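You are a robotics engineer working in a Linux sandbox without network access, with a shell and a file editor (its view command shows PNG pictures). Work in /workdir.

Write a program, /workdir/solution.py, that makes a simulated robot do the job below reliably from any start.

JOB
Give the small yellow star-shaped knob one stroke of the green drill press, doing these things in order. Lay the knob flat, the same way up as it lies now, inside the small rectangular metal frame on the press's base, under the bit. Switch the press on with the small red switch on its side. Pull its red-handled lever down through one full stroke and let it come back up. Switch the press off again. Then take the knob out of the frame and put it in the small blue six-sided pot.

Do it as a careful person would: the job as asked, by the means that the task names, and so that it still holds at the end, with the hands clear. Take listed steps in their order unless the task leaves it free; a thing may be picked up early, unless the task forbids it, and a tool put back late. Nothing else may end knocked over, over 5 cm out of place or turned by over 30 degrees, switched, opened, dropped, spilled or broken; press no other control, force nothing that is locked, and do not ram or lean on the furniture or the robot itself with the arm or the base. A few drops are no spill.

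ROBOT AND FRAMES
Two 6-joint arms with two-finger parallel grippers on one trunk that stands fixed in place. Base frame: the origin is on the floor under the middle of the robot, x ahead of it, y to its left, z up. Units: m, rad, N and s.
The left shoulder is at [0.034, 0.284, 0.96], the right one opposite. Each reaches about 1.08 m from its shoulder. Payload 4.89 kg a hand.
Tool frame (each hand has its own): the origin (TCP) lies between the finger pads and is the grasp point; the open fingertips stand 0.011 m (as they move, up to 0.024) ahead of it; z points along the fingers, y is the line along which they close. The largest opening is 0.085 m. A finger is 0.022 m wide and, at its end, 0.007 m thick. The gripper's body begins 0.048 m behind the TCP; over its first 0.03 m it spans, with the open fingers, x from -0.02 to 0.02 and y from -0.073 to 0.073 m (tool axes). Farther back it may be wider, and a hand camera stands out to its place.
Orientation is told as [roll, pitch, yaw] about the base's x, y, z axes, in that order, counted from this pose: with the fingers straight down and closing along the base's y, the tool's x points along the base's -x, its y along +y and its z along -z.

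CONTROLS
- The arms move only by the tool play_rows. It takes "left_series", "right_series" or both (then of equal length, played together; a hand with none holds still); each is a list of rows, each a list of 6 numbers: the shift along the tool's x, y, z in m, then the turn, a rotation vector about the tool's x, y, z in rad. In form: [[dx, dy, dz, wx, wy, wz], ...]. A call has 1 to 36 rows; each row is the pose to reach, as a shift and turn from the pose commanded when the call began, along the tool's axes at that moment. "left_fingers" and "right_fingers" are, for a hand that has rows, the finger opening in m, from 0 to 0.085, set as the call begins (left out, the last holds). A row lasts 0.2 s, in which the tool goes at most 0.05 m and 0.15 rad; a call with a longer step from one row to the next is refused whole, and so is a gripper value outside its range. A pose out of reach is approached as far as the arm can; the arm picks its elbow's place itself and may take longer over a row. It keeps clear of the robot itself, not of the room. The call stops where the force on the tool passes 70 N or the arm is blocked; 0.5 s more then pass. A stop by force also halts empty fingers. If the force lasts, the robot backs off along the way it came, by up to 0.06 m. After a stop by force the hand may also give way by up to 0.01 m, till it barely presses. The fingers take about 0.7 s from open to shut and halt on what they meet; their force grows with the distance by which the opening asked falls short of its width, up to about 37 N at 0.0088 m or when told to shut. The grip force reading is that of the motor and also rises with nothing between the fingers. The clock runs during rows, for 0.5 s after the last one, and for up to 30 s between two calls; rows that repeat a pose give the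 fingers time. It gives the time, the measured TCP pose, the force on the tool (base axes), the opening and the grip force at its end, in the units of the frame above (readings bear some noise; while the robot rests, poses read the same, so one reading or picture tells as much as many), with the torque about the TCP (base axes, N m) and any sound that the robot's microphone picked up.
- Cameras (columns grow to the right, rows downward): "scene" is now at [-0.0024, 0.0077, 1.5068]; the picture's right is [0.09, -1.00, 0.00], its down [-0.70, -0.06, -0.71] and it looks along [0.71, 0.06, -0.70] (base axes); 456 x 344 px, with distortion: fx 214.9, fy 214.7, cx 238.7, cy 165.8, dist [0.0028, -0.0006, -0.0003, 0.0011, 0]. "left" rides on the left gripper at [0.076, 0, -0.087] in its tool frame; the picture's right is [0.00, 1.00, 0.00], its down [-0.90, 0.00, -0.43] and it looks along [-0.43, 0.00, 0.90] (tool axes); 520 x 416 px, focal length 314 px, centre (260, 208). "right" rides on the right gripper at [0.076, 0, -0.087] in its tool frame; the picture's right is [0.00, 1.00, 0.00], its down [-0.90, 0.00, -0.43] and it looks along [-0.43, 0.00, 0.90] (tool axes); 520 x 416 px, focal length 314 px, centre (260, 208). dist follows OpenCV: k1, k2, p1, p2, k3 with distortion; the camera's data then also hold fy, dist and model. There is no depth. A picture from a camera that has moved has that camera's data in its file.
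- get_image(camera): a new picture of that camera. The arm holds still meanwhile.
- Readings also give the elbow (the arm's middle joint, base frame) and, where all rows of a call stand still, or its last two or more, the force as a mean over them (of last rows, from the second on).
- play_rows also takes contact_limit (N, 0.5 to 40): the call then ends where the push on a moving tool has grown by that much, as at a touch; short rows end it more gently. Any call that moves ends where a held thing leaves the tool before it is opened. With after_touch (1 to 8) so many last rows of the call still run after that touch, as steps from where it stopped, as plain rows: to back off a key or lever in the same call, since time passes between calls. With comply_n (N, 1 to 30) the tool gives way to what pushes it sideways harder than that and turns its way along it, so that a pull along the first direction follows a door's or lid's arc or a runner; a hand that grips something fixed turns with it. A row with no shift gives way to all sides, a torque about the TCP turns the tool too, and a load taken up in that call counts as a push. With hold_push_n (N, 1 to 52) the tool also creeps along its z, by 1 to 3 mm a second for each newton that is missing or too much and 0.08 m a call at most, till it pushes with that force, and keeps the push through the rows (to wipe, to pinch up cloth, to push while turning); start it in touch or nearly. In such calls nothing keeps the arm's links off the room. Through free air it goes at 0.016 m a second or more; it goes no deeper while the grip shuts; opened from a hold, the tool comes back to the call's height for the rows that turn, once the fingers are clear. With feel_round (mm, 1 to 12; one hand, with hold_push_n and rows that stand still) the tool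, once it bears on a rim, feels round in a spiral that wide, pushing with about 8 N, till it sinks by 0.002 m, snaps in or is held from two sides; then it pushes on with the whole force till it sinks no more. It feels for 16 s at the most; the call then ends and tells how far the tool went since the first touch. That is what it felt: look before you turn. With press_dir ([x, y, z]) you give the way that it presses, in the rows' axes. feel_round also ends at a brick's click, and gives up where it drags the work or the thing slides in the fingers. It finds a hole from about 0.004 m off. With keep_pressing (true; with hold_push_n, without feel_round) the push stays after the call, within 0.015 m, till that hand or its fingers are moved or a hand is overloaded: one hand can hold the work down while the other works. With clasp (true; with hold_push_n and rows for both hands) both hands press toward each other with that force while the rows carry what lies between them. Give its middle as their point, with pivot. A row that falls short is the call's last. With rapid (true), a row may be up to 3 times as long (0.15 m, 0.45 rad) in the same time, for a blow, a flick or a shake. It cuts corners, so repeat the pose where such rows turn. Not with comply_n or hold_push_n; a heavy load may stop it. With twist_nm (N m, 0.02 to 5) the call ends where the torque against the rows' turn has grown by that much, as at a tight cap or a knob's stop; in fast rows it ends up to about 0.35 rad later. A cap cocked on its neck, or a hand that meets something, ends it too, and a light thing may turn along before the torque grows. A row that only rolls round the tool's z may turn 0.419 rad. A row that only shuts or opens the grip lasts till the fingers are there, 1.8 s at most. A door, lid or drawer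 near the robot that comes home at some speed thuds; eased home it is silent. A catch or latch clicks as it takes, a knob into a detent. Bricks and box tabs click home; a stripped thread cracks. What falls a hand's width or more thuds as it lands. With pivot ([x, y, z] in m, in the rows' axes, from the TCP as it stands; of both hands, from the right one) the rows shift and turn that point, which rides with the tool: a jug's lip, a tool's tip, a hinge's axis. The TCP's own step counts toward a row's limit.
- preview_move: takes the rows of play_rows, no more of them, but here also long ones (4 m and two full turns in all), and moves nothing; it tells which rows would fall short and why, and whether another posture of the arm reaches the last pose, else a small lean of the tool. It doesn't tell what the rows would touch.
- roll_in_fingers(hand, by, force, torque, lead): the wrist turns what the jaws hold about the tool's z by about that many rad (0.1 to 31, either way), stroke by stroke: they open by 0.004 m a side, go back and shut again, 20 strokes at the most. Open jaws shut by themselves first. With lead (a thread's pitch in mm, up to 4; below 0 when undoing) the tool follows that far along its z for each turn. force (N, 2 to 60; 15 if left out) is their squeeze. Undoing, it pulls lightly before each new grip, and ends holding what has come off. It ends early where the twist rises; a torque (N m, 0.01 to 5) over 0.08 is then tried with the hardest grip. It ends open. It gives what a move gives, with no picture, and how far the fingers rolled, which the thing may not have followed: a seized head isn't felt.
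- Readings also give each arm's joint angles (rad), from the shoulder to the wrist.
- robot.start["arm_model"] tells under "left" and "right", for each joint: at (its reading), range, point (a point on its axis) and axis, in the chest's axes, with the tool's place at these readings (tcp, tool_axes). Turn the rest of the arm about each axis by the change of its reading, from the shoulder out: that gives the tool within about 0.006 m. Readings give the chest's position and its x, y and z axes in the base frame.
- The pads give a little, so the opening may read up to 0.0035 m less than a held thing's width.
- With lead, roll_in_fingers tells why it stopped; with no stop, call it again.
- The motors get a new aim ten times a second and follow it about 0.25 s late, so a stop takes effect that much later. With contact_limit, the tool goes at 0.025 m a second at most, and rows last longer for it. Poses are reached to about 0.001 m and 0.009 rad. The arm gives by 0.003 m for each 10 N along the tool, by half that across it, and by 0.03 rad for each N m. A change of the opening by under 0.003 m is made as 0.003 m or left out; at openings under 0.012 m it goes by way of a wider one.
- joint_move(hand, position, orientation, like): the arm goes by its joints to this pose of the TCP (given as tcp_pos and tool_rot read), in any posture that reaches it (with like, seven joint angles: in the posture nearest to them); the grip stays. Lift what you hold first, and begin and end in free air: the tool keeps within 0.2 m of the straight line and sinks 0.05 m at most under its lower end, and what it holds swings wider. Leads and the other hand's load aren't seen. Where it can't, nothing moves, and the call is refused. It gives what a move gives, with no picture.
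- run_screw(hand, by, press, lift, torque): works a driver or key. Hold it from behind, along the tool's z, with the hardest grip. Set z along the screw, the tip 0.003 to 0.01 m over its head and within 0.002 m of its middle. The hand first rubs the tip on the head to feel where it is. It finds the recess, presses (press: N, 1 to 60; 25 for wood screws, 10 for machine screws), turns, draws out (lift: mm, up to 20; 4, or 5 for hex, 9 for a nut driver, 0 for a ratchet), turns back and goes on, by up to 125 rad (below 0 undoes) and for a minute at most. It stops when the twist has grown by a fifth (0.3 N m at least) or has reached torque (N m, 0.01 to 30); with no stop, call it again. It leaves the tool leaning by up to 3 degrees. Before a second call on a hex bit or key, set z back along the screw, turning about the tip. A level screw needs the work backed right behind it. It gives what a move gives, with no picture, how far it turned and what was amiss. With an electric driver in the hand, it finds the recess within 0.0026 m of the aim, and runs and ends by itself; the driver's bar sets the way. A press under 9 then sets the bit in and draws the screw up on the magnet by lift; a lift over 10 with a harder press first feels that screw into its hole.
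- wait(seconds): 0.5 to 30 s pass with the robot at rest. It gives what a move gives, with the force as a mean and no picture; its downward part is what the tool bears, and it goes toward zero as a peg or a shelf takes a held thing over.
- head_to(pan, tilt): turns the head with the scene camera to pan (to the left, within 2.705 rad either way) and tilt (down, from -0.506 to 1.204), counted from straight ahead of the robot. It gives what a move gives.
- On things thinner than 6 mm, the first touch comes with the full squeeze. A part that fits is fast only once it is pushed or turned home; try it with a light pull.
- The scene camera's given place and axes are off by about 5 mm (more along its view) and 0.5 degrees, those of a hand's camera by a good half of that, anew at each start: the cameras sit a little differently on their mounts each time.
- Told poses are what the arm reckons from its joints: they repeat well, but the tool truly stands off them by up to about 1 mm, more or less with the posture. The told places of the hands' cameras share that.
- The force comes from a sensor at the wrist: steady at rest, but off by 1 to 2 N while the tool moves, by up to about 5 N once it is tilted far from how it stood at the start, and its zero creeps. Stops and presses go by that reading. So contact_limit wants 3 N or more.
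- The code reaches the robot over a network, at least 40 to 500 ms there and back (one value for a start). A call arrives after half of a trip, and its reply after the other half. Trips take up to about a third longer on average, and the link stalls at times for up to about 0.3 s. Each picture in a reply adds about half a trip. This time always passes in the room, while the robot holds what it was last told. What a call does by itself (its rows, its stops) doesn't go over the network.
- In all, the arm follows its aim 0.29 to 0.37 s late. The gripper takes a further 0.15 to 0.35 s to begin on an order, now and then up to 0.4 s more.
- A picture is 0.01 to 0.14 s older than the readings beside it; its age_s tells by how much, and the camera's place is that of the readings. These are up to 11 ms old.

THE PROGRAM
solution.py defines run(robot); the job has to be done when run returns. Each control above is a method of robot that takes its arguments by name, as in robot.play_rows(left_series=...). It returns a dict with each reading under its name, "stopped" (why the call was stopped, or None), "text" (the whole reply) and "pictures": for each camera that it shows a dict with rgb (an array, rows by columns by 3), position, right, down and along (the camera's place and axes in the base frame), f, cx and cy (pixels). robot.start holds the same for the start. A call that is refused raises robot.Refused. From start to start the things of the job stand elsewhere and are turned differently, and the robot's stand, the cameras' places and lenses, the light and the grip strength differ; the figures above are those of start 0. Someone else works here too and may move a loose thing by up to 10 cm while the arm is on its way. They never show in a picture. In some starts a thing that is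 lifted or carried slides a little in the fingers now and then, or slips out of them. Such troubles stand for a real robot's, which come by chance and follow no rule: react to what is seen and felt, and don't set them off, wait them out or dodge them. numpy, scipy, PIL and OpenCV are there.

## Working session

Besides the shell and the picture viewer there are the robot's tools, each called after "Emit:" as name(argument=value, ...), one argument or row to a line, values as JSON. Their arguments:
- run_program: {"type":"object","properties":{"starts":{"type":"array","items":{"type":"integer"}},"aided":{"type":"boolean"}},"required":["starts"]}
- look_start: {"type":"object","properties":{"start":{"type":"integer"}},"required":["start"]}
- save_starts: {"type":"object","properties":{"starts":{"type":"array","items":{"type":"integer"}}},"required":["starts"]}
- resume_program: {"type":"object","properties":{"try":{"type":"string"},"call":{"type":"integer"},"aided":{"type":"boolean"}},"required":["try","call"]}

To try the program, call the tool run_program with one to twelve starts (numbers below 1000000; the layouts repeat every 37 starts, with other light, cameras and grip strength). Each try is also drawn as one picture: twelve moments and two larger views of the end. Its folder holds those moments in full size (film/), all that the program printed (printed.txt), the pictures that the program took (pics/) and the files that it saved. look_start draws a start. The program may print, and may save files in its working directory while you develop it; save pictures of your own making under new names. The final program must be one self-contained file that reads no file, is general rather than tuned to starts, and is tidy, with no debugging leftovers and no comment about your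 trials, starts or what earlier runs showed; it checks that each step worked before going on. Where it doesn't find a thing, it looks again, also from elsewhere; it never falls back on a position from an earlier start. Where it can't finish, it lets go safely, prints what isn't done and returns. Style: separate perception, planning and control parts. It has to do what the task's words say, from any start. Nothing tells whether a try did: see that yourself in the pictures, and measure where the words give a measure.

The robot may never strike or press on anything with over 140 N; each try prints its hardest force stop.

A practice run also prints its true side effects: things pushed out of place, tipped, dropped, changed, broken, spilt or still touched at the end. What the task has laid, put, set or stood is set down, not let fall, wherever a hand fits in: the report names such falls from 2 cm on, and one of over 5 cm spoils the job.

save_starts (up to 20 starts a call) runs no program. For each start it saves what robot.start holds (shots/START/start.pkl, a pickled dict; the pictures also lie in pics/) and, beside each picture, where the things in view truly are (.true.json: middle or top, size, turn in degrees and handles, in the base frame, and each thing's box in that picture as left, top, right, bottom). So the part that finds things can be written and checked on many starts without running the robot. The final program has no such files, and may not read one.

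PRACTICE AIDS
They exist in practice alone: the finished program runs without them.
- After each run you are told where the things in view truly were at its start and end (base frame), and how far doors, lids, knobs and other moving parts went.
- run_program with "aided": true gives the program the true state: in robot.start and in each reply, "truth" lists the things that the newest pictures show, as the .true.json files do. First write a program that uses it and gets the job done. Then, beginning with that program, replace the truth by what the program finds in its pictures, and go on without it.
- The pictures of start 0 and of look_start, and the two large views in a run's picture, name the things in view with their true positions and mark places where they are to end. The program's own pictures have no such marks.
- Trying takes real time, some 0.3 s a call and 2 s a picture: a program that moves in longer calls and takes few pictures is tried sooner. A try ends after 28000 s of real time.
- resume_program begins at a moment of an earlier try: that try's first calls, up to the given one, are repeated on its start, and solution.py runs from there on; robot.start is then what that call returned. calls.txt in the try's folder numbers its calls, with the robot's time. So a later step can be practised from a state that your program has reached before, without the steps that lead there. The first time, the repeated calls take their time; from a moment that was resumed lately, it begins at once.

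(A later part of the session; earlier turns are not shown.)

```bash
cd /workdir && cat src/g_control.py; cat dev/t_carry.py; cat dev/common.py
```

```text
# =============================================================================
# Control
# =============================================================================

SIDES = ("right", "left")
ROWS_PER_CALL = 36
POSE_SCATTER = (0.0017, 0.01)
BRISK, STEADY, SLOW, CAREFUL, CREEP = (0.045, 0.135), (0.02, 0.08), (0.006, 0.04), (0.003, 0.04), (0.001, 0.02)


def paced(path, pace):
    """Rows along a path of close poses, with a soft start and end; a pace is a row's shift and turn."""
    shifts = np.linalg.norm(np.diff(path[:, :3, 3], axis=0), axis=1)
    turns = Rotation.from_matrix(path[:-1, :3, :3].transpose(0, 2, 1) @ path[1:, :3, :3]).magnitude()
    length = np.r_[0, np.cumsum(np.maximum(shifts / pace[0], turns / pace[1]) + 1e-9)]
    count = int(np.ceil(length[-1] + 1.0))
    speeds = np.minimum(1.0, 0.5 * np.minimum(np.arange(1, count + 1), np.arange(count, 0, -1)))
    rows = []
    for reached in np.cumsum(speeds) / speeds.sum() * length[-1]:
        index = min(np.searchsorted(length, reached, "right") - 1, len(path) - 2)
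        part = (reached - length[index]) / (length[index + 1] - length[index])
        rows.append(path[index] @ nudge(part * offset(path[index], path[index + 1])))
    return rows


def stopped_at(rows, tool):
    """The pose commanded after a stop: on the rows' line, unless the tool stands turned away from that."""
    path = interpolate(rows, 0.0002, 0.002)
    nearest = path[np.linalg.norm(path[:, :3, 3] - tool[:3, 3], axis=1).argmin()]
    return nearest if np.linalg.norm(offset(nearest, tool)[3:]) < POSE_SCATTER[1] else tool


class Arm:
    """Moves one arm along given poses. It keeps its latest readings and its aim, the pose last commanded."""

    def __init__(self, robot, side):
        self.robot, self.side = robot, side
        self.kinematics = Kinematics(robot.start, side)
        self.held = self.lost_at = None
        self.read(robot.start)
        self.aim = self.pose

    def read(self, reply):
        def value(name):
            return np.array(reply[f"{self.side}_{name}"], float)

        rotation = Rotation.from_euler("xyz", value("tool_rot")).as_matrix() @ FINGERS_DOWN
        self.pose = pose(value("tcp_pos"), rotation)
        self.joints = value("joint angles")[JOINTS]
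        self.force = value("contact_force")
        self.gap = float(value("finger_gap"))
        self.stopped = reply["stopped"]
        debug_reply(self, reply)

    def body(self):
        return Body(self.kinematics, self.joints, hand_spheres(self.gap, self.held))

    def play(self, rows, fingers=None, **options):
        """Play poses as rows. False if the robot stopped on the way."""
        for first in range(0, len(rows), ROWS_PER_CALL):
            part = rows[first:first + ROWS_PER_CALL]
            order = {f"{self.side}_series": [offset(self.aim, row).tolist() for row in part]}
            if fingers is not None:
                order[f"{self.side}_fingers"] = float(fingers)
            try:
                self.read(self.robot.play_rows(**order, **options))
            except self.robot.Refused as refusal:
                raise Setback(f"a move was refused ({refusal})") from refusal
            debug_aim(self, part[-1])
            self.aim = stopped_at([self.aim, *part], self.pose) if self.stopped else part[-1]
            if self.held is not None and self.gap < HUB_GAP - 0.005:
                self.held, self.lost_at = None, self.pose @ self.held
                raise Setback("the knob slipped out of the fingers")
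            if self.stopped:
                return False
        return True

    def follow(self, path, pace=BRISK, fingers=None, **options):
        """Run along a path of close poses without a halt."""
        rows = paced(np.array([self.aim, *path]), pace)
        return self.play(rows + rows[-1:], fingers, **options)

    def go(self, *goals, pace=STEADY, fingers=None, **options):
        """Go to each of the goals in turn, in straight lines."""
        rows = [row for pair in zip([self.aim, *goals], goals) for row in paced(np.array(pair), pace)]
        return self.play(rows + rows[-1:], fingers, **options)

    def settle(self):
        """In free air: make up for what the commanded pose has drifted from the aim. False if that is a lot."""
        goal, error = self.aim, offset(self.aim, self.pose)
        drift, turned = np.linalg.norm(error[:3]), np.linalg.norm(error[3:]) > POSE_SCATTER[1]
        if turned or drift > POSE_SCATTER[0]:
            self.aim = self.pose if turned else self.aim @ pose(error[:3])
            return drift < 0.02 and self.go(goal, pace=SLOW, contact_limit=8)
        return True

    def shift(self, shift, pace=SLOW, **options):
        return self.go(shifted(self.aim, shift), pace=pace, **options)

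    def touch(self, shift, force=4, pace=CREEP):
        """Shift till the hand meets something. False if it met nothing."""
        return not self.shift(shift, pace, contact_limit=force)

    def set_fingers(self, gap):
        self.held = None
        self.play([self.aim] * 5, gap)

    @contextlib.contextmanager
    def leaving_by(self, *way_out):
        """For work in a tight place: whatever happens there, the hand comes out by these poses."""
        try:
            yield
        finally:
            self.go(*way_out)


class Rig:
    """Both arms, their cameras and the map that they move in. One arm works while the other is parked."""

    def __init__(self, robot, press):
        self.robot = robot
        self.workspace = Workspace(press, doubt=0.02)
        self.survey = Survey(press)
        self.arms = {side: Arm(robot, side) for side in SIDES}
        self.planners = {side: Planner(self.arms[side].kinematics, self.workspace) for side in SIDES}
        self.parks = {side: cheapest(parking(self.planners[side], side)).poses for side in SIDES}
        self.surveyed = set()
        self.latest = None
        for side, other in (SIDES, SIDES[::-1]):
            if self.parks[other] is None:
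                raise Unfinished(f"there is no room for the {other} arm to stand by")
            kinematics = self.arms[other].kinematics
            self.planners[side].other = Body(kinematics, kinematics.joints_for(np.array(self.parks[other])),
                                             hand_spheres(VIEW_GAP))

    @property
    def press(self):
        return self.workspace.press

    def other(self, arm):
        return self.arms[SIDES[1 - SIDES.index(arm.side)]]

    def choose(self, plans_for, penalty=lambda side: 0.0):
        """The arm with the best of the plans that a function gives for a planner, and its plans."""
        plans = {side: plans_for(self.planners[side]) for side in SIDES}
        side = min(SIDES, key=lambda side: cheapest(plans[side]).cost + penalty(side))
        return self.arms[side], plans[side]

    def park(self, arm):
        if np.linalg.norm(offset(arm.aim, self.parks[arm.side][0])) > 0.02:
            planner = self.planners[arm.side]
            parked, planner.other = planner.other, self.other(arm).body()
            try:
                self.move(arm, [Plan(0.0, self.parks[arm.side])], VIEW_GAP)
            finally:
                planner.other = parked

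    def travel(self, arm, plans, gap=None):
        """Bring an arm to the first pose of one of the plans, the other arm out of its way; gives that plan's poses."""
        self.park(self.other(arm))
        return self.move(arm, plans, gap)

    def move(self, arm, plans, gap):
        arm.settle()
        gap = gap if arm.held is None else None
        hand = hand_spheres(max(gap or 0, arm.gap), arm.held)
        for plan in plans:
            way = self.planners[arm.side].transit(arm.joints, plan.poses[0], hand)
            if way is not None:
                if not (arm.follow(way, BRISK if arm.held is None else STEADY, gap) and arm.settle()):
                    raise Setback(f"the {arm.side} arm was held up on its way")
                return plan.poses
        debug_fail(self, arm, plans, hand)
        raise Setback(f"there is no free way for the {arm.side} arm")

    def picture(self, arm):
        picture = self.robot.get_image(camera=arm.side)["pictures"][arm.side]
        self.latest = self.survey.place(View(picture, arm.side, arm.pose, arm.gap))
        self.notice_pot(self.latest, 0.015)
        return self.latest

    def notice_pot(self, view, tolerance):
        """Put the pot right on the map if a view shows it clearly, and farther than a tolerance from its place."""
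        places = self.workspace.places
        for seen in find_standing(view, Pot, self.press)[:1]:
            if seen.agreement > CLEAR_AGREEMENT and (Pot not in places or apart(seen.pose, places[Pot]) > tolerance):
                debug("noticed pot", seen.agreement, Pot in places and apart(seen.pose, places[Pot]))
                places[Pot] = seen.pose

    def scene(self):
        return View(self.robot.get_image(camera="scene")["pictures"]["scene"])

    def look_at(self, arm, target, look):
        """Bring a hand's camera to a good place and take a picture of a target; None if there is no such place."""
        plans = viewpoints(self.planners[arm.side], arm.joints, arm.held, target, look)
        if not plans:
            return None
        self.travel(arm, plans, VIEW_GAP)
        return self.picture(arm)

    def calibrate(self, arm):
        """Measure the press's pose and the mount of an arm's camera, once for each arm."""
        if arm.side in self.surveyed:
            return
        good = 0
        for look in SURVEY_LOOKS:
            view = self.look_at(arm, to_outer(self.press, -0.015 * X), look)
            if view is None:
                continue
            if not self.survey.views:
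                self.survey.press = PressFinder(view).refine(self.press)[1]
            if self.survey.add(view):
                good += 1
                self.workspace.press, self.workspace.doubt = self.survey.press, 0.0 if good > 1 else 0.005
                self.notice_pot(view, 0.0)
            debug_survey(self, arm)
            if good == 4:
                break
        if good < 3:
            raise Setback("the frame on the press's base wasn't seen well enough")
        self.surveyed.add(arm.side)
from t_plan import *
def describe(P,way,held):
    if way is None: return 'NONE'
    k=to_inner(P,(np.array(way)@held)[:,:3,3]); tilt=np.degrees(np.arccos(np.clip((np.array(way)@held)[:,2,2],-1,1))).max()
    edge=np.abs(PRESS_GREEN['plate'].distance(np.c_[k[:,:2],np.full(len(k),0.0)]+0)-0)<0.02
    side=np.maximum(np.abs(k[:,0]-0.0275)-0.1005,np.abs(k[:,1])-0.072); edge=(side>-0.006)&(side<0.02)
    d=np.r_[0,np.linalg.norm(np.diff(k,axis=0),axis=1)]
    return 'zmax %3d xmin %4d tilt %2d len %3d edge %3d@%2d'%(1000*k[:,2].max(),1000*k[:,0].min(),tilt,1000*d.sum(),1000*d[edge].sum(),1000*k[edge,2].max() if edge.any() else 0)
def go(pl,start,plans,held):
    q=pl.kinematics.joints_for(start[None])[0]
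    for p in plans:
        w=pl.transit(q,p.poses[0],hand_spheres(HUB_GAP,held),*([held] if 'held' in pl.transit.__code__.co_varnames else []))
        if w is not None: return [start]+w
for n in map(int,sys.argv[1:]):
    s,P,W,K,O,pl,pk,q=setup(n); t=time.time()
    ps={h:cheapest(picks_for_frame(pl[h],K)) for h in pl}; h=min(pl,key=lambda h:ps[h].cost+(1.2 if h=='left' else 0))
    easy=min(cheapest(picks_for_frame(pl[g],P@pose((*OPEN_BENCH,-0.02)))).cost for g in pl)
    p=ps[h]; out='%2d %s'%(n,h[0])
    if p.cost>easy+2.5:
        ps={g:cheapest(picks(pl[g],K,rad([0,15,30,42]))) for g in pl}; h=min(pl,key=lambda h:ps[h].cost+(1.2 if h=='left' else 0)); p=ps[h]
        held=inverse(p.poses[-1])@K; del W.places[Knob]
        out+=' relay '+describe(P,go(pl[h],p.poses[0],set_downs(pl[h],held),held),held)
    else:
        held=inverse(p.poses[-1])@K; del W.places[Knob]
        out+=' seat  '+describe(P,go(pl[h],p.poses[0],seatings(pl[h],held),held),held)
    S=P@level_pose(SEAT_X,0,0,0); W.places[Knob]=S
    h=min(pl,key=lambda g:cheapest(picks_for_pot(pl[g],S,O)).cost+(1.2 if g=='left' else 0))
    p=picks_for_pot(pl[h],S,O)[0]; held=inverse(p.poses[-1])@S; del W.places[Knob]
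    out+=' | %s pot '%h[0]+describe(P,go(pl[h],p.poses[0],pottings(pl[h],pl[h].kinematics.joints_for(p.poses[0][None])[0],O,held),held),held)
    print(out,'%.0fs'%(time.time()-t),flush=True)
import sys,glob
for f in sorted(glob.glob('/workdir/src/[a-z]_*.py'))+['/workdir/dev/hooks.py']:
    exec(compile(open(f).read(),f,'exec'),globals())
import pickle,json
def truth_of(n):
    T={}
    for f in glob.glob(f'/workdir/shots/{n%37}/pics/*.true.json'):
        for t in json.load(open(f))['things']: T.setdefault(t['name'],t)
    return T
def start_of(n): return pickle.load(open(f'/workdir/shots/{n}/start.pkl','rb'))
def true_press(T):
    j=T['drill press jig']; return pose(j['top'],turn(Z,rad(j['yaw']+90)))
def true_thing(T,name):
    t=T[name]; return pose([*t['centre'][:2],t['foot_top_z'][0]],turn(Z,rad(t['yaw'])))
KN,PO='printed star knob','printed plant pot'
def load_view(f):
    D=pickle.load(open(f,'rb')); v=View(D['pic'],D['side'],D['tool'],D['gap'])
    if D['side']: v.camera=v.tool@CAMERA_MOUNT@nudge(D['mounts'][D['side']])
    return v,D
```

```bash
cd /workdir && cat src/h_job.py; cat dev/hooks.py; cat dev/digest.py
```

```text
# =============================================================================
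# The job
# =============================================================================

ATTEMPTS = 9
SWITCH_TOLERANCE = 0.003
SEARCH_PLACES = [(-0.08, -0.17), (0.1, -0.18), (-0.11, 0.0), (-0.08, 0.16), (0.1, 0.15), (-0.12, -0.33)]


def find_press(robot):
    """The press's rough pose and the scene view that shows it."""
    view = View(robot.start["pictures"]["scene"])
    for pan, tilt in ((0.0, 0.75), (-0.6, 0.75), (0.6, 0.75), (0.0, 1.0), (None, None)):
        press = PressFinder(view).search()
        if press is not None:
            return press, view
        if pan is not None:
            robot.head_to(pan=pan, tilt=tilt)
            view = View(robot.get_image(camera="scene")["pictures"]["scene"])
    raise Unfinished("the drill press wasn't found")


class Job:
    """The steps of the job. Each one looks, acts and checks, and is tried again after a setback."""

    def __init__(self, robot):
        press, view = find_press(robot)
        self.rig = Rig(robot, press)
        self.places = self.rig.workspace.places
        self.leads = {thing: [seen.pose for seen in find_standing(view, thing, press)] for thing in (Knob, Pot)}
        self.places.update({thing: leads[0] for thing, leads in self.leads.items() if leads})
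        self.switch = None
        self.running = False
        self.flaws = []

    def do(self, step):
        """Run a step, with empty hands, till it finds its own result as it should be."""
        for _ in range(ATTEMPTS):
            try:
                self.empty_hands()
                if step():
                    return
            except Setback as setback:
                print(f"Setback: {setback}.")
        raise Unfinished("it didn't work in several attempts")

    def empty_hands(self):
        for arm in self.rig.arms.values():
            if arm.held is not None:
                self.set_down(arm)
            if arm.lost_at is not None:
                self.places[Knob], arm.lost_at = self.beneath(arm.lost_at), None

    # ---- Finding the loose things -------------------------------------------

    def beneath(self, knob):
        """Where the knob would lie if it fell straight from a pose."""
        return level_pose(*knob[:2, 3], support_under(self.rig.press, knob[:3, 3]), heading(knob))

    def search_places(self, thing):
        """Where to look for a thing: where it last was, where the head's camera sees it, then all over."""
        if thing in self.places:
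            yield self.places[thing]
        yield from self.leads.pop(thing, [])[1:]
        for arm in self.rig.arms.values():
            self.rig.park(arm)
        yield from (seen.pose for seen in find_standing(self.rig.scene(), thing, self.rig.press))
        yield from (self.rig.press @ pose((x, y, -PLATE_THICKNESS)) for x, y in SEARCH_PLACES)

    def measure(self, thing, arm, place, looks):
        """Look for a thing round a place, from more sides if it is seen poorly. Gives its pose or None."""
        for index, look in enumerate(looks):
            view = self.rig.look_at(arm, to_outer(place, thing.MIDDLE * Z), look)
            sightings = find_standing(self.rig.survey.anchored(view), thing, self.rig.press) if view else []
            debug_seen(self, thing, sightings)
            if sightings and sightings[0].agreement > GOOD_AGREEMENT:
                self.places[thing] = sightings[0].pose
                if apart(sightings[0].pose, place) < 0.03:
                    return sightings[0].pose
            if sightings:
                place = sightings[0].pose
            elif index > 0:
                break
        return None

    def locate(self, thing, arm):
        """A thing's pose, measured from close above it."""
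        self.rig.calibrate(arm)
        for place in self.search_places(thing):
            found = self.measure(thing, arm, place, CLOSE_LOOKS[thing])
            if found is not None:
                return found
        raise Unfinished(f"the {thing.NAME} wasn't found standing on the bench")

    def handy_arm(self, plans_for):
        """The arm with the best plans, one whose camera is calibrated by preference, and those plans."""
        return self.rig.choose(plans_for, lambda side: (side not in self.rig.surveyed) + 0.2 * (side == "left"))

    # ---- Handling the knob --------------------------------------------------

    def take(self, arm, plans, knob):
        """Grip the knob by its hub and lift it."""
        hover, hop, grip = self.rig.travel(arm, plans, pick_gap(self.rig.press, knob))
        if not still_there(self.rig.picture(arm), Knob, self.rig.press, knob):
            raise Setback("the knob isn't where it was")
        with arm.leaving_by(hop, hover):
            arm.go(hop, grip, pace=SLOW, contact_limit=5)
            if np.linalg.norm(offset(arm.pose, grip)[:3]) < 0.005:
                arm.set_fingers(0.0)
            if abs(arm.gap - HUB_GAP) > 0.003:
                arm.set_fingers(pick_gap(self.rig.press, knob))
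                raise Setback("the fingers didn't get hold of the knob's hub")
            arm.held = inverse(arm.pose) @ shifted(knob, (arm.pose[:3, 3] - grip[:3, 3]) * Z)
            del self.places[Knob]

    def carry(self, arm, plans_for):
        """Carry the knob to the start of a plan, and plan anew if it has slid in the fingers on the way."""
        for _ in range(3):
            way = self.rig.travel(arm, plans_for(self.rig.planners[arm.side], arm.held))
            held = knob_in_hand(self.rig.picture(arm), arm.held, self.places.get(Pot))
            debug_held(self, arm)
            if held is arm.held:
                return way
            arm.held = held
        raise Setback("the knob doesn't keep still in the fingers")

    def release(self, arm, gap):
        self.places[Knob] = self.beneath(arm.pose @ arm.held)
        arm.set_fingers(gap)

    def set_down(self, arm):
        """Lay the held knob on an open part of the bench."""
        hover, hop, _ = self.carry(arm, set_downs)
        with arm.leaving_by(hop, hover):
            arm.go(hop, pace=SLOW, contact_limit=6)
            arm.touch(-(HOP_HEIGHT + 0.005) * Z)
            self.release(arm, WIDE_GAP)

    def move_to_open_bench(self, knob):
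        arm, plans = self.handy_arm(lambda planner: picks(planner, knob, rad([0, 15, 30, 42])))
        if arm.side in self.rig.surveyed:
            self.take(arm, plans, knob)
            self.set_down(arm)
        else:
            self.rig.calibrate(arm)

    def land(self, arm, landing):
        """Lower the held knob onto the plate between the frame's walls."""
        for aside in (0, 0.0015, -0.0015, 0.003, -0.003):
            above = shifted(landing, aside * self.rig.press[:3, 1] + (FRAME_WALL + 0.002) * Z)
            arm.go(above, pace=SLOW, contact_limit=6)
            arm.touch(-(FRAME_WALL + 0.006) * Z)
            debug("landed", aside, arm.pose[:3, 3] - landing[:3, 3])
            if arm.pose[2, 3] - landing[2, 3] < 0.7 * FRAME_WALL:
                return
            arm.shift(0.003 * Z)
        raise Setback("the knob didn't go into the frame")

    def seat(self, arm):
        """Lay the held knob in the frame and slide it up to the front wall."""
        hover, hop, seat, landing = self.carry(arm, seatings)
        ahead = self.rig.press[:3, 0]
        with arm.leaving_by(hop, hover):
            arm.go(hop, pace=SLOW, contact_limit=6)
            self.land(arm, landing)
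            arm.shift(0.0007 * Z)
            arm.touch(((seat[:3, 3] - arm.aim[:3, 3]) @ ahead - 0.005) * ahead)
            debug("at wall", to_inner(self.rig.press, arm.pose[:3, 3]) - to_inner(self.rig.press, seat[:3, 3]))
            arm.shift(-0.0005 * Z)
            self.release(arm, NARROW_GAP)

    def is_seated(self, arm):
        """Whether the knob is seen flat in the frame, with its hub clear of the bit."""
        knob = self.measure(Knob, arm, self.places[Knob], SEAT_LOOKS)
        if knob is None:
            return False
        x, y, _ = to_inner(self.rig.press, knob[:3, 3])
        return -0.0145 < x < -0.0098 and abs(y) < 0.004

    # ---- The steps ----------------------------------------------------------

    def lay_knob_in_frame(self):
        guess = self.places.get(Knob, self.rig.press)
        arm, _ = self.handy_arm(lambda planner: picks_for_frame(planner, guess) or picks(planner, guess, rad([0, 30])))
        knob = self.locate(Knob, arm)
        arm, plans = self.handy_arm(lambda planner: picks_for_frame(planner, knob))
        in_the_open = self.rig.press @ pose((*OPEN_BENCH, -PLATE_THICKNESS))
        _, easy_plans = self.handy_arm(lambda planner: picks_for_frame(planner, in_the_open))
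        debug("pick", arm.side, cheapest(plans).cost, cheapest(easy_plans).cost)
        if not plans or plans[0].cost > cheapest(easy_plans).cost + 2.5:
            self.move_to_open_bench(knob)
        elif arm.side not in self.rig.surveyed:
            self.rig.calibrate(arm)
        else:
            self.take(arm, plans, knob)
            self.seat(arm)
            return self.is_seated(arm)
        return False

    def switch_on(self):
        return self.slide_switch(SWITCH_TRAVEL)

    def switch_off(self):
        return self.slide_switch(0.0)

    def slide_switch(self, goal):
        """Straddle the slider and push it to one end of its travel."""
        arm, plans = self.rig.choose(switch_ways) if self.switch is None else self.switch[:2]
        way = self.rig.travel(arm, plans, SWITCH_GAP)
        reading = self.switch_reading(arm)
        self.switch = self.switch or (arm, [Plan(0.0, way)], reading)
        off_reading = self.switch[2]
        if abs(reading - off_reading - goal) > SWITCH_TOLERANCE:
            forward = -self.rig.press[:3, 0]
            travel = np.clip(reading - off_reading, 0, SWITCH_TRAVEL)
            before, after = (shifted(way[1], (place - SWITCH_TRAVEL / 2) * forward) for place in (travel, goal))
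            push = np.sign(goal - travel) * forward
            if arm.go(backed(before, 0.02), before, pace=SLOW, contact_limit=8):
                self.running = True
                arm.go(shifted(after, 0.002 * push), pace=CAREFUL)
                debug("switch sliding", arm.force @ push, arm.gap)
                arm.touch(0.014 * push, 6, (0.0015, 0.02))
                debug("switch end", (arm.pose[:3, 3] - after[:3, 3]) @ push, arm.force @ push, arm.gap)
                arm.go(after, pace=SLOW)
            arm.go(backed(arm.aim, 0.02), way[0])
            reading = self.switch_reading(arm)
        done = abs(reading - off_reading - goal) <= SWITCH_TOLERANCE
        self.running = goal > 0 or not done
        return done

    def switch_reading(self, arm):
        reading = switch_travel(self.rig.picture(arm), self.rig.press)
        debug("switch", reading)
        if reading is None:
            raise Setback("the switch isn't seen")
        return reading

    def pull_lever(self):
        """Cage the handle, pull till the stroke ends and go back up with it."""
        arm, plans = self.rig.choose(lever_ways)
        path = self.rig.travel(arm, plans, LEVER_GAP)
        if not handle_seen(self.rig.picture(arm), self.rig.press, 0.0):
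            raise Setback("the lever's handle isn't seen")
        if not arm.go(path[1], pace=SLOW, contact_limit=8):
            arm.go(path[0])
            raise Setback("the fingers didn't go round the handle")
        arm.follow(path.between(0.0, FREE_STROKE), STEADY)
        for _ in range(2):
            arm.follow(path.between(path.angle_of(arm.aim), path.ANGLES[-1]), CAREFUL, contact_limit=14)
            reached = path.angle_of(arm.pose)
            if reached > FULL_STROKE:
                break
        debug("lever", np.degrees(reached), arm.force, arm.gap)
        if not handle_seen(self.rig.picture(arm), self.rig.press, min(reached, LEVER_STROKE)):
            arm.go(backed(arm.aim, 0.04))
            raise Setback("the handle got away from the fingers")
        debug_truth()
        arm.follow(path.between(reached, 0.0), STEADY)
        arm.go(path[0])
        if reached <= FULL_STROKE:
            self.flaws.append("the stroke ended early, against something solid")
        if not handle_seen(self.rig.picture(arm), self.rig.press, 0.0):
            raise Unfinished("the lever didn't come back up")
        return True

    def put_knob_in_pot(self):
        knob, pot = (self.places.get(thing, self.rig.press) for thing in (Knob, Pot))
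        arm, _ = self.handy_arm(lambda planner: picks_for_pot(planner, knob, pot))
        if self.is_potted(arm):
            return True
        knob = self.locate(Knob, arm)
        self.take(arm, picks_for_pot(self.rig.planners[arm.side], knob, self.places[Pot]), knob)
        hover, end = self.hover_over_pot(arm)
        with arm.leaving_by(hover):
            arm.go(end, pace=CAREFUL, contact_limit=3.5)
            debug("in pot", arm.pose[:3, 3] - end[:3, 3])
            debug_look(self, arm)
            if arm.pose[2, 3] - end[2, 3] > 0.012:
                raise Setback("the knob didn't go down into the pot")
            arm.shift(0.002 * Z)
            self.release(arm, POT_GAP)
        return self.is_potted(arm)

    def hover_over_pot(self, arm):
        """Carry the knob over the pot, and follow the pot if it has been moved meanwhile."""
        for _ in range(3):
            pot = self.places[Pot]
            way = self.carry(arm, lambda planner, held: pottings(planner, arm.joints, pot, held))
            if still_there(self.rig.latest, Pot, self.rig.press, pot):
                return way
            arm.shift(0.04 * Z)
            self.locate(Pot, arm)
        raise Setback("the pot isn't seen under the knob")

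    def is_potted(self, arm):
        pot = self.locate(Pot, arm)
        return knob_in_pot(self.rig.latest, pot)

    def stand_clear(self):
        for arm in self.rig.arms.values():
            self.rig.park(arm)
        return True

    def give_up(self):
        """Leave things safe: the knob set down, the press off and the hands clear, as far as that can be done."""
        for step in (self.switch_off, self.stand_clear) if self.running else (self.stand_clear,):
            with contextlib.suppress(Setback, Unfinished):
                self.do(step)


def run(robot):
    debug_start(robot)
    try:
        job = Job(robot)
    except Unfinished as trouble:
        print(f"Nothing is done, because {trouble}.")
        return
    steps = [("lay the knob in the frame", job.lay_knob_in_frame), ("switch the press on", job.switch_on),
             ("pull the lever", job.pull_lever), ("switch the press off", job.switch_off),
             ("put the knob in the pot", job.put_knob_in_pot), ("move the hands clear", job.stand_clear)]
    for index, (name, step) in enumerate(steps):
        try:
            debug("STEP", name)
            job.do(step)
        except Unfinished as trouble:
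            job.give_up()
            print(f"Stopped, because {trouble}. Not done: " + "; ".join(name for name, _ in steps[index:]) + ".")
            return
    print("Not done in full: " + "; ".join(job.flaws) + "." if job.flaws else "The job is done.")


# ---- development hooks ----
import pickle as _pickle, time as _time
np.set_printoptions(precision=4, suppress=True, linewidth=200)
_D = {"truth": {}, "n": 0, "t": 0.0}
_LOG = None
_KN, _PO = "printed star knob", "printed plant pot"


def debug(*a):
    if a and isinstance(a[0], str) and a[0] == "STEP":
        _D["step"] = a[1]
    print("[%5.1f v%d]" % (_D["t"], _D["n"]), *[np.round(x, 4) if isinstance(x, (float, np.floating)) else x for x in a], flush=True, file=_LOG)


def _absorb(reply):
    for t in reply.get("truth") or []:
        _D["truth"][t["name"]] = t


def debug_start(robot):
    global _LOG, print
    _LOG = open("log.txt", "w")
    plain = print

    def print(*a, **k):
        plain(*a, **k)
        if "file" not in k:
            plain("PRINT", *a, file=_LOG, flush=True)
    _absorb(robot.start)
    _D["real"] = _time.time()
    init = View.__init__

    def keep(self, picture, side=None, tool=None, gap=None):
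        init(self, picture, side, tool, gap)
        _D["n"] += 1
        _D["last"] = dict(pic=picture, side=side, tool=tool, gap=gap, truth=dict(_D["truth"]))
        if "rig" in _D:
            _D["last"].update(press=_D["rig"].press, mounts=_D["rig"].survey.mounts, held=_D["rig"].arms[side].held if side else None,
                              places={k.NAME: v for k, v in _D["rig"].workspace.places.items()})
        _pickle.dump(_D["last"], open("v%02d_%s.pkl" % (_D["n"], side), "wb"))
        _D["v"] = _D["n"]
    View.__init__ = keep
    rig_init = Rig.__init__

    class Spy:
        def __init__(self, robot):
            self._r = robot

        def __getattr__(self, name):
            return getattr(self._r, name)

        def get_image(self, **k):
            r = self._r.get_image(**k)
            _absorb(r)
            return r

    def rig_keep(self, robot, press):
        rig_init(self, Spy(robot), press)
        _D["rig"] = self
    Rig.__init__ = rig_keep


def debug_aim(arm, last):
    e = offset(last, arm.pose)
    if not arm.stopped and (np.linalg.norm(e[:3]) > 0.004 or np.linalg.norm(e[3:]) > 0.015):
        debug("   aim", arm.side, np.round(1000 * e, 1))


def debug_reply(arm, reply):
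    _D["t"] = reply.get("time", 0.0)
    extra = [l[:150] for l in reply.get("text", "").split("\n")
             if not l.startswith(("left", "right", "chest", "head", "time", "truth", "stopped")) and l.strip()]
    if _D["t"] and ((arm.stopped and "as much as was asked" not in arm.stopped) or extra):
        debug("   reply", arm.side, (arm.stopped or "").replace("the force on the tool changed by as much as was asked; the commanded pose now", "touch#").split("#")[0][:130], extra, "gap %.4f" % arm.gap)


def _true_press():
    j = _D["truth"].get("drill press jig")
    return None if j is None else pose(j["top"], turn(Z, rad(j["yaw"] + 90)))


def _true(thing):
    t = _D["truth"].get(_KN if thing is Knob else _PO)
    return None if t is None else (pose([*t["centre"][:2], t["foot_top_z"][0]], turn(Z, rad(t["yaw"] + (0 if thing is Knob else 30)))), t["tilt"])


def debug_survey(rig, arm):
    P = _true_press()
    debug("survey", len(rig.survey.views), "mount", np.round(1000 * rig.survey.mounts[arm.side], 1),
          "press", rig.press[:3, 3], round(np.degrees(heading(rig.press)), 2), "" if P is None else np.round(1000 * offset(P, rig.press)[[0, 1, 2, 5]], 1))


def debug_seen(job, thing, sightings):
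    P = job.rig.press
    for s in sightings[:2]:
        out = ["seen", thing.NAME, "%.2f" % s.agreement, np.round(1000 * to_inner(P, s.pose[:3, 3]), 1), round(np.degrees(wrap(heading(s.pose) - heading(P), thing.PERIOD)), 1)]
        t = _true(thing)
        if t is not None:
            out += ["err", np.round(1000 * (s.pose[:3, 3] - t[0][:3, 3]) @ P[:3, :3], 1), round(np.degrees(wrap(heading(s.pose) - heading(t[0]), thing.PERIOD)), 1), "tilt", t[1]]
        debug(*out)
    if not sightings:
        debug("seen no", thing.NAME)


def debug_held(job, arm):
    t = _true(Knob)
    if t is not None:
        k = arm.pose @ arm.held
        debug("held err", np.round(1000 * (k[:3, 3] - t[0][:3, 3]) @ job.rig.press[:3, :3], 1), round(np.degrees(wrap(heading(k) - heading(t[0]), Knob.PERIOD)), 1), "tilt", t[1], "gap", arm.gap)


def debug_look(job, arm):
    if _D["truth"]:
        job.rig.picture(arm)
        debug("truth", *[(_D["truth"][k]["centre"], _D["truth"][k]["tilt"]) for k in (_KN, _PO) if k in _D["truth"]])


def debug_fail(rig, arm, plans, hand):
    pl = rig.planners[arm.side]
    debug("FAIL", arm.side, len(plans), arm.joints, pl.kinematics.joints_for(arm.pose[None], 1.0)[0], pl.clearance(arm.joints[None], hand).T)
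    for p in plans:
        q = pl.kinematics.joints_for(p.poses[0][None])
        debug("     ", p.cost, q[0], pl.clearance(q, hand).T)


def debug_truth():
    if _D["truth"]:
        debug("truth", [(k[12:], t["now"]) for k, t in _D["truth"].items() if "now" in t and k.startswith("drill")])


"""digest.py RUNPREFIX: one line per try with the weak spots"""
import sys,glob,re
sys.path.insert(0,'/workdir/dev')
from common import *
for d in sorted(glob.glob('/workdir/runs/%s_*'%sys.argv[1])):
    n=int(d.split('start')[1]); L=open(d+'/log.txt').read().split('\n')
    T=truth_of(n); P=true_press(T)
    out=[d.split('/')[-1]]
    def nums(l): return [float(x) for x in re.findall(r'-?\d+\.?\d*(?:e-?\d+)?',l.split(']',1)[1])]
    ks=[nums(l) for l in L if 'seen knob' in l]; ps=[nums(l) for l in L if 'seen pot' in l]
    if ks: out.append('k0err %.1f'%np.linalg.norm(np.array(ks[0][1:3])-1000*to_inner(P,T[KN]['centre'])[:2]))
    out.append('K '+' '.join('%.2f'%k[0] for k in ks)); out.append('P '+' '.join('%.2f'%k[0] for k in ps))
    out.append('seat '+' '.join('%.1f,%.1f'%(k[1],k[2]) for k in ks if abs(k[1])<31 and abs(k[2])<21))
    out.append('hand '+' '.join('%.2f/%.1f/%.0f'%(h[0],1000*np.linalg.norm(h[1:4]),np.degrees(h[5])) for h in [nums(l) for l in L if 'in hand' in l]))
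    out.append('still '+' '.join('%.2f/%.1f/%.2f'%(h[0],1000*h[1],h[2]) for h in [nums(l) for l in L if 'still there' in l]))
    out.append('land %d'%sum('landed' in l for l in L))
    print(' | '.join(out))
    for l in L:
        if 'INJECT' in l or 'Setback' in l or 'Stopped' in l or 'FAIL' in l or 'seen no' in l or ('reply' in l and 'thud' not in l) or ('noticed' in l and nums(l)[-1]>0.02): print('     ',l[:170])
```

```bash
cd /workdir && cat src/c_percept.py
```

```text
# =============================================================================
# Perception
# =============================================================================

COLOURS = {
    "red": lambda r, g, b: r - 2.1 * np.maximum(g, b) - 4,
    "yellow": lambda r, g, b: np.minimum(0.48 * g - b, g - 0.52 * r) - 2,
    "blue": lambda r, g, b: np.minimum(b - 1.12 * g, b - 1.2 * r) - 3,
}


class View:
    """A picture with its camera. A hand camera's view also keeps the tool's pose and opening."""

    def __init__(self, picture, side=None, tool=None, gap=None):
        self.rgb = picture["rgb"].astype(np.float32)
        self.smooth = cv2.GaussianBlur(self.rgb, (0, 0), 0.7).transpose(2, 0, 1)
        self.focal = picture["f"]
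        self.centre = np.array([picture["cx"], picture["cy"]]) - 0.5
        axes = np.array([picture["right"], picture["down"], picture["along"]]).T
        self.camera = pose(picture["position"], Rotation.from_matrix(axes).as_matrix())
        self.side, self.tool, self.gap = side, tool, gap

    def project(self, points, frame=np.eye(4)):
        seen = to_outer(inverse(self.camera) @ frame, points)
        return self.focal * seen[..., :2] / np.maximum(seen[..., 2:], 0.01) + self.centre

    def rays(self, pixels):
        flat = (np.asarray(pixels) - self.centre) / self.focal
        return unit(np.concatenate([flat, np.ones_like(flat[..., :1])], -1)) @ self.camera[:3, :3].T

    def on_plane(self, pixel, point, normal=Z):
        ray, origin = self.rays(pixel), self.camera[:3, 3]
        return origin + ray * ((point - origin) @ normal) / (ray @ normal)

    def pixel_size(self, point):
        return to_inner(self.camera, point)[2] / self.focal

    def inside(self, pixels, margin=0):
        size = np.array(self.rgb.shape[1::-1]) - 1
        return ((pixels >= margin) & (pixels <= size - margin)).all(-1)

    def past_the_fingers(self, pixels):
        """The pixels that the camera's own fingers don't cover."""
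        if self.tool is None:
            return pixels
        hand = hand_spheres(self.gap)
        fingers = placed(self.tool, hand[hand[:, 2] > -0.045])
        misses = np.linalg.norm(np.cross(self.rays(pixels)[:, None], fingers[:, :3] - self.camera[:3, 3]), axis=-1)
        return pixels[(misses > fingers[:, 3] + 0.001).all(1)]

    def colour(self, name):
        """A map that is above zero where the picture has the colour."""
        return COLOURS[name](*self.smooth)

    def blobs(self, name, least_area=6):
        """Middle, area and mask of each patch of a colour."""
        count, labels, stats, middles = cv2.connectedComponentsWithStats((self.colour(name) > 0).astype(np.uint8))
        areas = stats[:, cv2.CC_STAT_AREA]
        return [(middles[i], areas[i], labels == i) for i in range(1, count) if areas[i] >= least_area]


def sample(image, pixels, outside=0.0):
    return map_coordinates(image, [pixels[..., 1], pixels[..., 0]], order=1, cval=outside)


# ---- The press --------------------------------------------------------------

class PressFinder:
    """Finds the press to about a centimetre by its green outline and its red handle."""

    def __init__(self, view):
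        self.view = view
        r, g, b = view.smooth
        self.green = np.clip(np.minimum(g - r + 0.08 * (g + r), 1.2 * g - b) / (0.2 * (g + r) + 5), 0, 1)
        self.red = (view.colour("red") > 0).astype(np.float32)
        self.corners = [part.corners() for part in PRESS_GREEN.values()]

    def drawn(self, corner_sets, press):
        mask = np.zeros(self.green.shape, np.uint8)
        for corners in corner_sets:
            hull = cv2.convexHull(np.int32(16 * self.view.project(corners, press)))
            cv2.fillConvexPoly(mask, hull, 1, shift=4)
        return mask

    def likeness(self, press):
        body = self.drawn(self.corners, press)
        reach = int(np.clip(0.015 / self.view.pixel_size(press[:3, 3]), 2, 20))
        around = cv2.dilate(body, np.ones((2 * reach + 1,) * 2, np.uint8)) - body
        handle = self.drawn([HANDLE.corners()], press)
        return cv2.mean(self.green, body)[0] - cv2.mean(self.green, around)[0] + 0.2 * cv2.mean(self.red, handle)[0]

    def refine(self, press):
        def moved(change):
            return press @ level_pose(*change[:2], 0, 6 * change[2])

        simplex = np.vstack([np.zeros(3), 0.015 * np.eye(3)])
        best = minimize(lambda change: -self.likeness(moved(change)), np.zeros(3), method="Nelder-Mead",
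                        options={"initial_simplex": simplex, "xatol": 3e-4, "fatol": 1e-3})
        return -best.fun, moved(best.x)

    def search(self):
        """The press's pose, or None."""
        body = np.vstack([(corners[::3] + corners.mean(0)) / 2 for corners in self.corners])
        bench = [(x, y, -PLATE_THICKNESS) for x in (-0.11, -0.03, 0.05) for y in (-0.11, 0.11)]
        places = np.array(list(itertools.product(np.arange(0.2, 1.2, 0.015), np.arange(-0.9, 0.9, 0.015),
                                                 [PLATE_HEIGHT])))
        guesses = []
        for angle in rad(np.arange(-105, 106, 15)):
            def share(image, points):
                return sample(image, self.view.project(places[:, None] + points @ turn(Z, angle).T)).mean(1)

            scores = share(self.green, body) - share(self.green, bench) + 0.3 * share(self.red, [HANDLE.middle])
            guesses.append((scores.max(), level_pose(*places[scores.argmax()], angle)))
        guesses.sort(key=lambda guess: -guess[0])
        score, press = max((self.refine(guess) for _, guess in guesses[:4]), key=lambda found: found[0])
        return press if score > 0.5 else None


def plate_marks():
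    """Stripes on the base plate, as rows: middle, direction across, half width, 1 if bright else -1."""
    long_half, short_half = FRAME_INSIDE + FRAME_WALL / 2
    rows = []
    for sign in (-1, 1):
        rows += [(x, sign * short_half, FRAME_WALL, *Y, FRAME_WALL / 2, 1) for x in np.linspace(-0.024, 0.024, 5)]
        rows += [(sign * long_half, y, FRAME_WALL, *X, FRAME_WALL / 2, 1) for y in (-0.012, 0, 0.012)]
        rows += [(*(WINDOW_MIDDLE + sign * y * Y), *X, WINDOW_HALF[0], -1) for y in (0.006, 0.018)]
        rows += [(*(WINDOW_MIDDLE + sign * 0.003 * X), *Y, WINDOW_HALF[1], -1)]
    return np.array(rows)


def stripe_middle(profile, half, flank):
    """Index of the middle of a bright stripe in a profile, or None."""
    kernel = np.r_[np.full(flank, -0.5 / flank), np.full(2 * half + 1, 1 / (2 * half + 1)), np.full(flank, -0.5 / flank)]
    response = np.convolve(profile, kernel, "valid")
    if response.max() < 10:
        return None
    middle = response.argmax() + half + flank
    level = np.median(profile[middle - half + 5:middle + half - 4])
    edges = []
    for sign in (-1, 1):
        steps = np.arange(half - 15, half + flank + 1)
        slope = profile[middle + sign * steps]
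        threshold = (level + slope[-flank:].min()) / 2
        falls = np.flatnonzero((slope[:-1] >= threshold) & (slope[1:] < threshold))
        if not len(falls):
            return None
        edges.append(middle + sign * steps[falls[-1]])
    return np.mean(edges)


def measure_marks(view, press, reach):
    """The marks that a view shows, and the pixel where each one's middle is seen."""
    step, flank = 1e-4, 25
    images = {1: view.rgb[..., ::2].min(-1), -1: -view.rgb[..., 1]}
    strange = np.maximum(view.colour("yellow"), view.colour("blue"))
    marks, pixels = [], []
    for mark in plate_marks():
        middle, across, half, sign = mark[:3], mark[3:6], mark[6], mark[7]
        span = reach + half + flank * step
        offsets = np.arange(-span, span, step)
        strip = middle + offsets[:, None, None] * across + np.outer(np.linspace(-0.003, 0.003, 7), np.cross(across, Z))
        strip = view.project(strip, press)
        if not view.inside(strip).all() or (sample(strange, strip) > 0).mean() > 0.1:
            continue
        found = stripe_middle(sample(images[sign], strip).mean(1), round(half / step), flank)
        if found is not None:
            marks.append(mark)
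            pixels.append(view.project(middle + (found * step - span) * across, press))
    return np.reshape(marks, (-1, 8)), np.reshape(pixels, (-1, 2))


def mark_errors(view, press, marks, pixels):
    """How many pixels each seen mark lies across its stripe."""
    expected = view.project(marks[:, :3], press)
    along = unit(view.project(marks[:, :3] + 0.001 * np.cross(marks[:, 3:6], Z), press) - expected)
    return (pixels - expected)[:, 0] * along[:, 1] - (pixels - expected)[:, 1] * along[:, 0]


def softened(errors):
    """Errors, in their own spreads, with the pull of outliers bounded."""
    return errors / (1 + (errors / 2) ** 2) ** 0.35


class Survey:
    """The press's pose and the true mounts of the hand cameras, from views of the base plate."""

    MOUNT_SPREAD = np.repeat([0.003, 0.005], 3)
    POSTURE_SPREAD = np.repeat([0.0004, 0.0012], 3)
    PIXEL_SPREAD = 0.3

    def __init__(self, press):
        self.press = press
        self.mounts = {"left": np.zeros(6), "right": np.zeros(6)}
        self.views = []

    def place(self, view, posture=np.zeros(6)):
        view.camera = view.tool @ CAMERA_MOUNT @ nudge(self.mounts[view.side] + posture)
        return view

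    def add(self, view):
        """Take in a view. False if it shows too little of the marks."""
        own = self.fitted_alone(view)
        if own is None:
            return False
        self.views.append((view, *own))
        self.adjust()
        return True

    def fitted_alone(self, view, spread=np.array([0.004] * 3 + [0.01] * 3), reaches=(0.009, 0.004, 0.002)):
        """Move a view's camera till its marks fit; gives the marks and their pixels, or None."""
        posture = np.zeros(6)
        for reach in reaches:
            seen = measure_marks(self.place(view, posture), self.press, reach)
            if len(seen[0]) < 8:
                self.place(view)
                return None

            def errors(scaled):
                self.place(view, scaled * spread)
                return np.r_[softened(mark_errors(view, self.press, *seen) / (250 * reach * self.PIXEL_SPREAD)), scaled]

            posture = least_squares(errors, posture / spread).x * spread
        good = np.abs(mark_errors(self.place(view, posture), self.press, *seen)) < 1.0
        if good.sum() < max(8, 0.7 * len(good)):
            self.place(view)
            return None
        return seen[0][good], seen[1][good]

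    def adjust(self):
        before = level_pose(*self.press[:2, 3], PLATE_HEIGHT, heading(self.press))
        spreads = np.r_[0.02, 0.02, 0.0005, 0.1, np.tile(self.MOUNT_SPREAD, 2), np.tile(self.POSTURE_SPREAD, len(self.views))]

        def errors(scaled):
            values = scaled * spreads
            self.press = before @ level_pose(*values[:4])
            self.mounts = {"left": values[4:10], "right": values[10:16]}
            seen = [mark_errors(self.place(view, posture), self.press, marks, pixels)
                    for (view, marks, pixels), posture in zip(self.views, values[16:].reshape(-1, 6))]
            return np.r_[softened(np.concatenate(seen) / self.PIXEL_SPREAD), scaled]

        errors(least_squares(errors, np.zeros(len(spreads)), max_nfev=15).x)

    def anchored(self, view):
        """The view with its camera placed by the marks that it shows, if there are enough of them."""
        self.fitted_alone(view, 2 * self.POSTURE_SPREAD, (0.003, 0.002))
        return view


def switch_travel(view, press):
    """How far the switch's red slider stands from OFF, or None if it isn't seen."""
    travels = np.linspace(-0.01, SWITCH_TRAVEL + 0.01, 171)
    track = view.project(SWITCH_OFF - np.outer(travels, X), press)
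    pixel = view.pixel_size(to_outer(press, SWITCH_OFF))
    for middle, area, _ in view.blobs("red", 20):
        misses = np.linalg.norm(track - middle, axis=1) * pixel
        if misses.min() < 0.012 and 0.004 < np.sqrt(area) * pixel < 0.02:
            return travels[misses.argmin()]
    return None


def handle_seen(view, press, angle):
    """Whether the red handle is seen where it stands with the lever pulled by an angle."""
    pixels = view.project(np.outer(np.linspace(0.16, 0.205, 10), Z), press @ lever_frame(angle))
    return (sample(view.colour("red"), pixels) > 0).mean() >= 0.5


# ---- The knob and the pot ---------------------------------------------------

Sighting = collections.namedtuple("Sighting", "pose agreement")
GOOD_AGREEMENT, CLEAR_AGREEMENT = 0.68, 0.85
STANDING_SPREAD = np.array([0.03, 0.03, 0.001, 1e-4, 1e-4, 1.0])
IN_HAND_SPREAD = np.array([0.0007, 0.001, 0.004, 0.01, 0.12, 0.2])
BENCH_AREA = Box((-0.22, -0.45, -1), (0.27, 0.3, 1))


def agreement(sighting):
    return sighting.agreement


def outline(view, thing, mask, screen, count=140):
    """Pixels along a patch's edge, where that is sharp and doesn't border on a screen, a thing that may hide it."""
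    x, y, width, height = cv2.boundingRect(mask.astype(np.uint8))
    patch = np.pad(mask[y:y + height, x:x + width].astype(np.float32), 3)
    fine = cv2.resize(cv2.GaussianBlur(patch, (0, 0), 0.6), None, fx=4, fy=4)
    edges = cv2.findContours(np.uint8(fine > 0.45 * fine.max()), cv2.RETR_EXTERNAL, cv2.CHAIN_APPROX_NONE)[0]
    edge = np.vstack(edges)[:, 0]
    pixels = (edge[::len(edge) // count + 1] + 0.5) / 4 - 3.5 + (x, y)
    sharpness = sample(np.hypot(*np.gradient(view.colour(thing.COLOUR))), pixels)
    own = view.inside(pixels, 2) & (sharpness > 0.35 * np.median(sharpness))
    if screen is not None:
        own &= sample(cv2.dilate(view.colour(screen.COLOUR), np.ones((15, 15), np.uint8)), pixels) <= 0
    return view.past_the_fingers(pixels[own])


def standing_outline(view, thing, press, mask):
    """A standing thing's outline, but for where the metal frame's walls hide or mirror it."""
    pixels = outline(view, thing, mask, Pot if thing is Knob else Knob)
    origin, rays = to_inner(press, view.camera[:3, 3]), view.rays(pixels) @ press[:3, :3]
    hidden = np.zeros(len(pixels), bool)
    for height in np.linspace(0, FRAME_WALL, 6):
        points = origin + rays * ((height - origin[2]) / rays[:, 2:])
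        beyond = (np.abs(points[:, :2]) - FRAME_INSIDE).max(1)
        hidden |= (beyond > -0.001) & (beyond < 0.002)
    return pixels[~hidden]


def points_on_rays(view, thing, pixels, place):
    """For each pixel, close points along the stretch of its ray that passes a thing."""
    rays, origin = view.rays(pixels), view.camera[:3, 3]
    depths = rays @ (to_outer(place, thing.HEIGHT / 2 * Z) - origin)
    return origin + (depths[:, None] + np.linspace(-1.4, 1.4, 70) * thing.RADIUS)[..., None] * rays[:, None]


def fit_outline(view, thing, pixels, guess, spread, about):
    """The pose near a guess at which the rays through an outline just graze the thing.

    The spread tells how far it may shift along and turn about the axes of the given frame.
    """
    if len(pixels) < 20:
        return Sighting(guess, 0.0)
    points, pixel = points_on_rays(view, thing, pixels, guess), view.pixel_size(guess[:3, 3])

    def moved(scaled):
        return about @ nudge(scaled[:6] * spread) @ inverse(about) @ guess

    def misses(scaled):
        erosion = 0.5 * (1 + scaled[6]) * pixel
        return (thing.distance(to_inner(moved(scaled), points)).min(1) + erosion) / (0.0002 + 0.5 * pixel)

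    best = least_squares(lambda scaled: np.r_[0.4 * softened(misses(scaled)), scaled], np.zeros(7),
                         x_scale="jac", max_nfev=30).x
    return Sighting(moved(best), np.mean(np.exp(-0.5 * (misses(best) / 1.5) ** 2)))


def support_under(press, point):
    """Height of the base plate or of the bench, whichever lies under a point."""
    on_plate = PRESS_GREEN["plate"].distance(to_inner(press, point) * (1, 1, 0)) <= 0
    return press[2, 3] - (0 if on_plate else PLATE_THICKNESS)


def patches(view, thing, press):
    """Foot point and outline of each lone patch on the bench that has a thing's colour and size."""
    coloured = view.colour(thing.COLOUR) > 0
    for middle, area, mask in view.blobs(thing.COLOUR):
        height = support_under(press, view.on_plane(middle, press[:3, 3] + thing.MIDDLE * Z))
        point = view.on_plane(middle, (height + thing.MIDDLE) * Z)
        width = np.sqrt(4 * area / np.pi) * view.pixel_size(point)
        if BENCH_AREA.distance(to_inner(press, point)) > 0 or not 0.55 < width / thing.WIDTH < 1.45:
            continue
        around = cv2.dilate(mask.astype(np.uint8), np.ones((9, 9), np.uint8)) > mask
        if coloured[around].mean() < 0.08:
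            yield point - thing.MIDDLE * Z, standing_outline(view, thing, press, mask)


def find_standing(view, thing, press):
    """Sightings of a thing standing upright on the bench or on the press, the likeliest first."""
    sightings = []
    for foot, pixels in patches(view, thing, press):
        guesses = [level_pose(*foot, part * thing.PERIOD) for part in (0, 1 / 3, 2 / 3)]
        fits = [fit_outline(view, thing, pixels, guess, STANDING_SPREAD, guess) for guess in guesses]
        sightings.append(max(fits, key=agreement))
    return sorted(sightings, key=agreement, reverse=True)


def patch_at(view, thing, place):
    """The mask of the patches of a thing's colour that lie where it should be seen."""
    middle = to_outer(place, thing.MIDDLE * Z)
    size = thing.WIDTH / view.pixel_size(middle)
    mask = np.zeros(view.rgb.shape[:2], bool)
    for centre, _, patch in view.blobs(thing.COLOUR, 0.02 * size ** 2):
        if np.linalg.norm(centre - view.project(middle)) < 0.7 * size:
            mask |= patch
    return mask


def still_there(view, thing, press, place):
    """Whether a thing is seen at a place. Partly hidden or in glare, its colour has to lie within its shape."""
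    mask = patch_at(view, thing, place)
    if mask.sum() < 0.1 * (thing.WIDTH / view.pixel_size(place[:3, 3])) ** 2:
        return False
    seen = fit_outline(view, thing, standing_outline(view, thing, press, mask), place, STANDING_SPREAD, place)
    pixels = np.argwhere(mask)[::mask.sum() // 400 + 1, ::-1]
    within = thing.distance(to_inner(place, points_on_rays(view, thing, pixels, place))).min(1) < 0.002
    debug("still there", thing.NAME, seen.agreement, apart(seen.pose, place), within.mean())
    return apart(seen.pose, place) < 0.0045 if seen.agreement > GOOD_AGREEMENT else within.mean() > 0.93


def knob_in_hand(view, held, pot):
    """The knob's pose in the tool's frame: as it was taken, unless the view shows that it has slid."""
    knob = view.tool @ held
    mask = patch_at(view, Knob, knob)
    if not mask.any():
        return held
    over_pot = pot is not None and apart(knob, pot) < Pot.RADIUS
    pixels = outline(view, Knob, mask, None if over_pot else Pot)
    shaded_top = to_outer(knob, Knob.HEIGHT * Z)
    from_top = np.linalg.norm(pixels - view.project(shaded_top), axis=1) * view.pixel_size(shaded_top)
    pixels = pixels[from_top > 1.15 * Knob.HUB_RADIUS]
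    across = view.tool[:3, 1]
    ahead = unit(np.cross(across, knob[:3, 2]))
    hub = pose(to_outer(knob, 0.8 * Knob.HEIGHT * Z), np.column_stack([ahead, across, np.cross(ahead, across)]))

    def fitted(pitch, spin):
        moved = hub @ pose(rotation=turn(Y, pitch) @ turn(Z, spin))
        return fit_outline(view, Knob, pixels, moved @ inverse(hub) @ knob, IN_HAND_SPREAD, moved)

    seen = fitted(0.0, 0.0)
    if seen.agreement < 0.65:
        turns = itertools.product(rad([-40, -20, 0, 20, 40]), rad([-24, 0, 24]))
        best = max((fitted(*angles) for angles in turns), key=agreement)
        seen = best if best.agreement > seen.agreement + 0.1 else seen
    change = offset(hub, seen.pose @ inverse(knob) @ hub)
    debug("in hand", seen.agreement, change)
    slid = seen.agreement > 0.5 and (np.abs(change[:5]) > (0.003, 0.003, 0.0018, 0.1, 0.12)).any()
    return inverse(view.tool) @ seen.pose if slid else held


def knob_in_pot(view, pot):
    """Whether a view from above shows the knob's warm colour in the shade on the pot's floor."""
    level = Pot.FLOOR + Knob.STAR_HEIGHT
    points = np.vstack([part * Knob.rim()[::4] for part in (0.15, 0.4, 0.7)]) + level * Z
    camera = to_inner(pot, view.camera[:3, 3])
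    at_mouth = points + (camera - points) * (Pot.HEIGHT - level) / (camera[2] - level)
    pixels = view.project(points[Pot.beyond_wall(at_mouth) < -2 * Pot.WALL], pot)
    red, _, blue = (sample(channel, pixels) for channel in view.smooth)
    debug("warm", len(pixels), np.sum(red > 1.3 * blue + 1), red.sum() / (len(red) + 0.1), blue.sum() / (len(red) + 0.1))
    return np.sum(red > 1.3 * blue + 1) > max(3, 0.4 * len(pixels))
```

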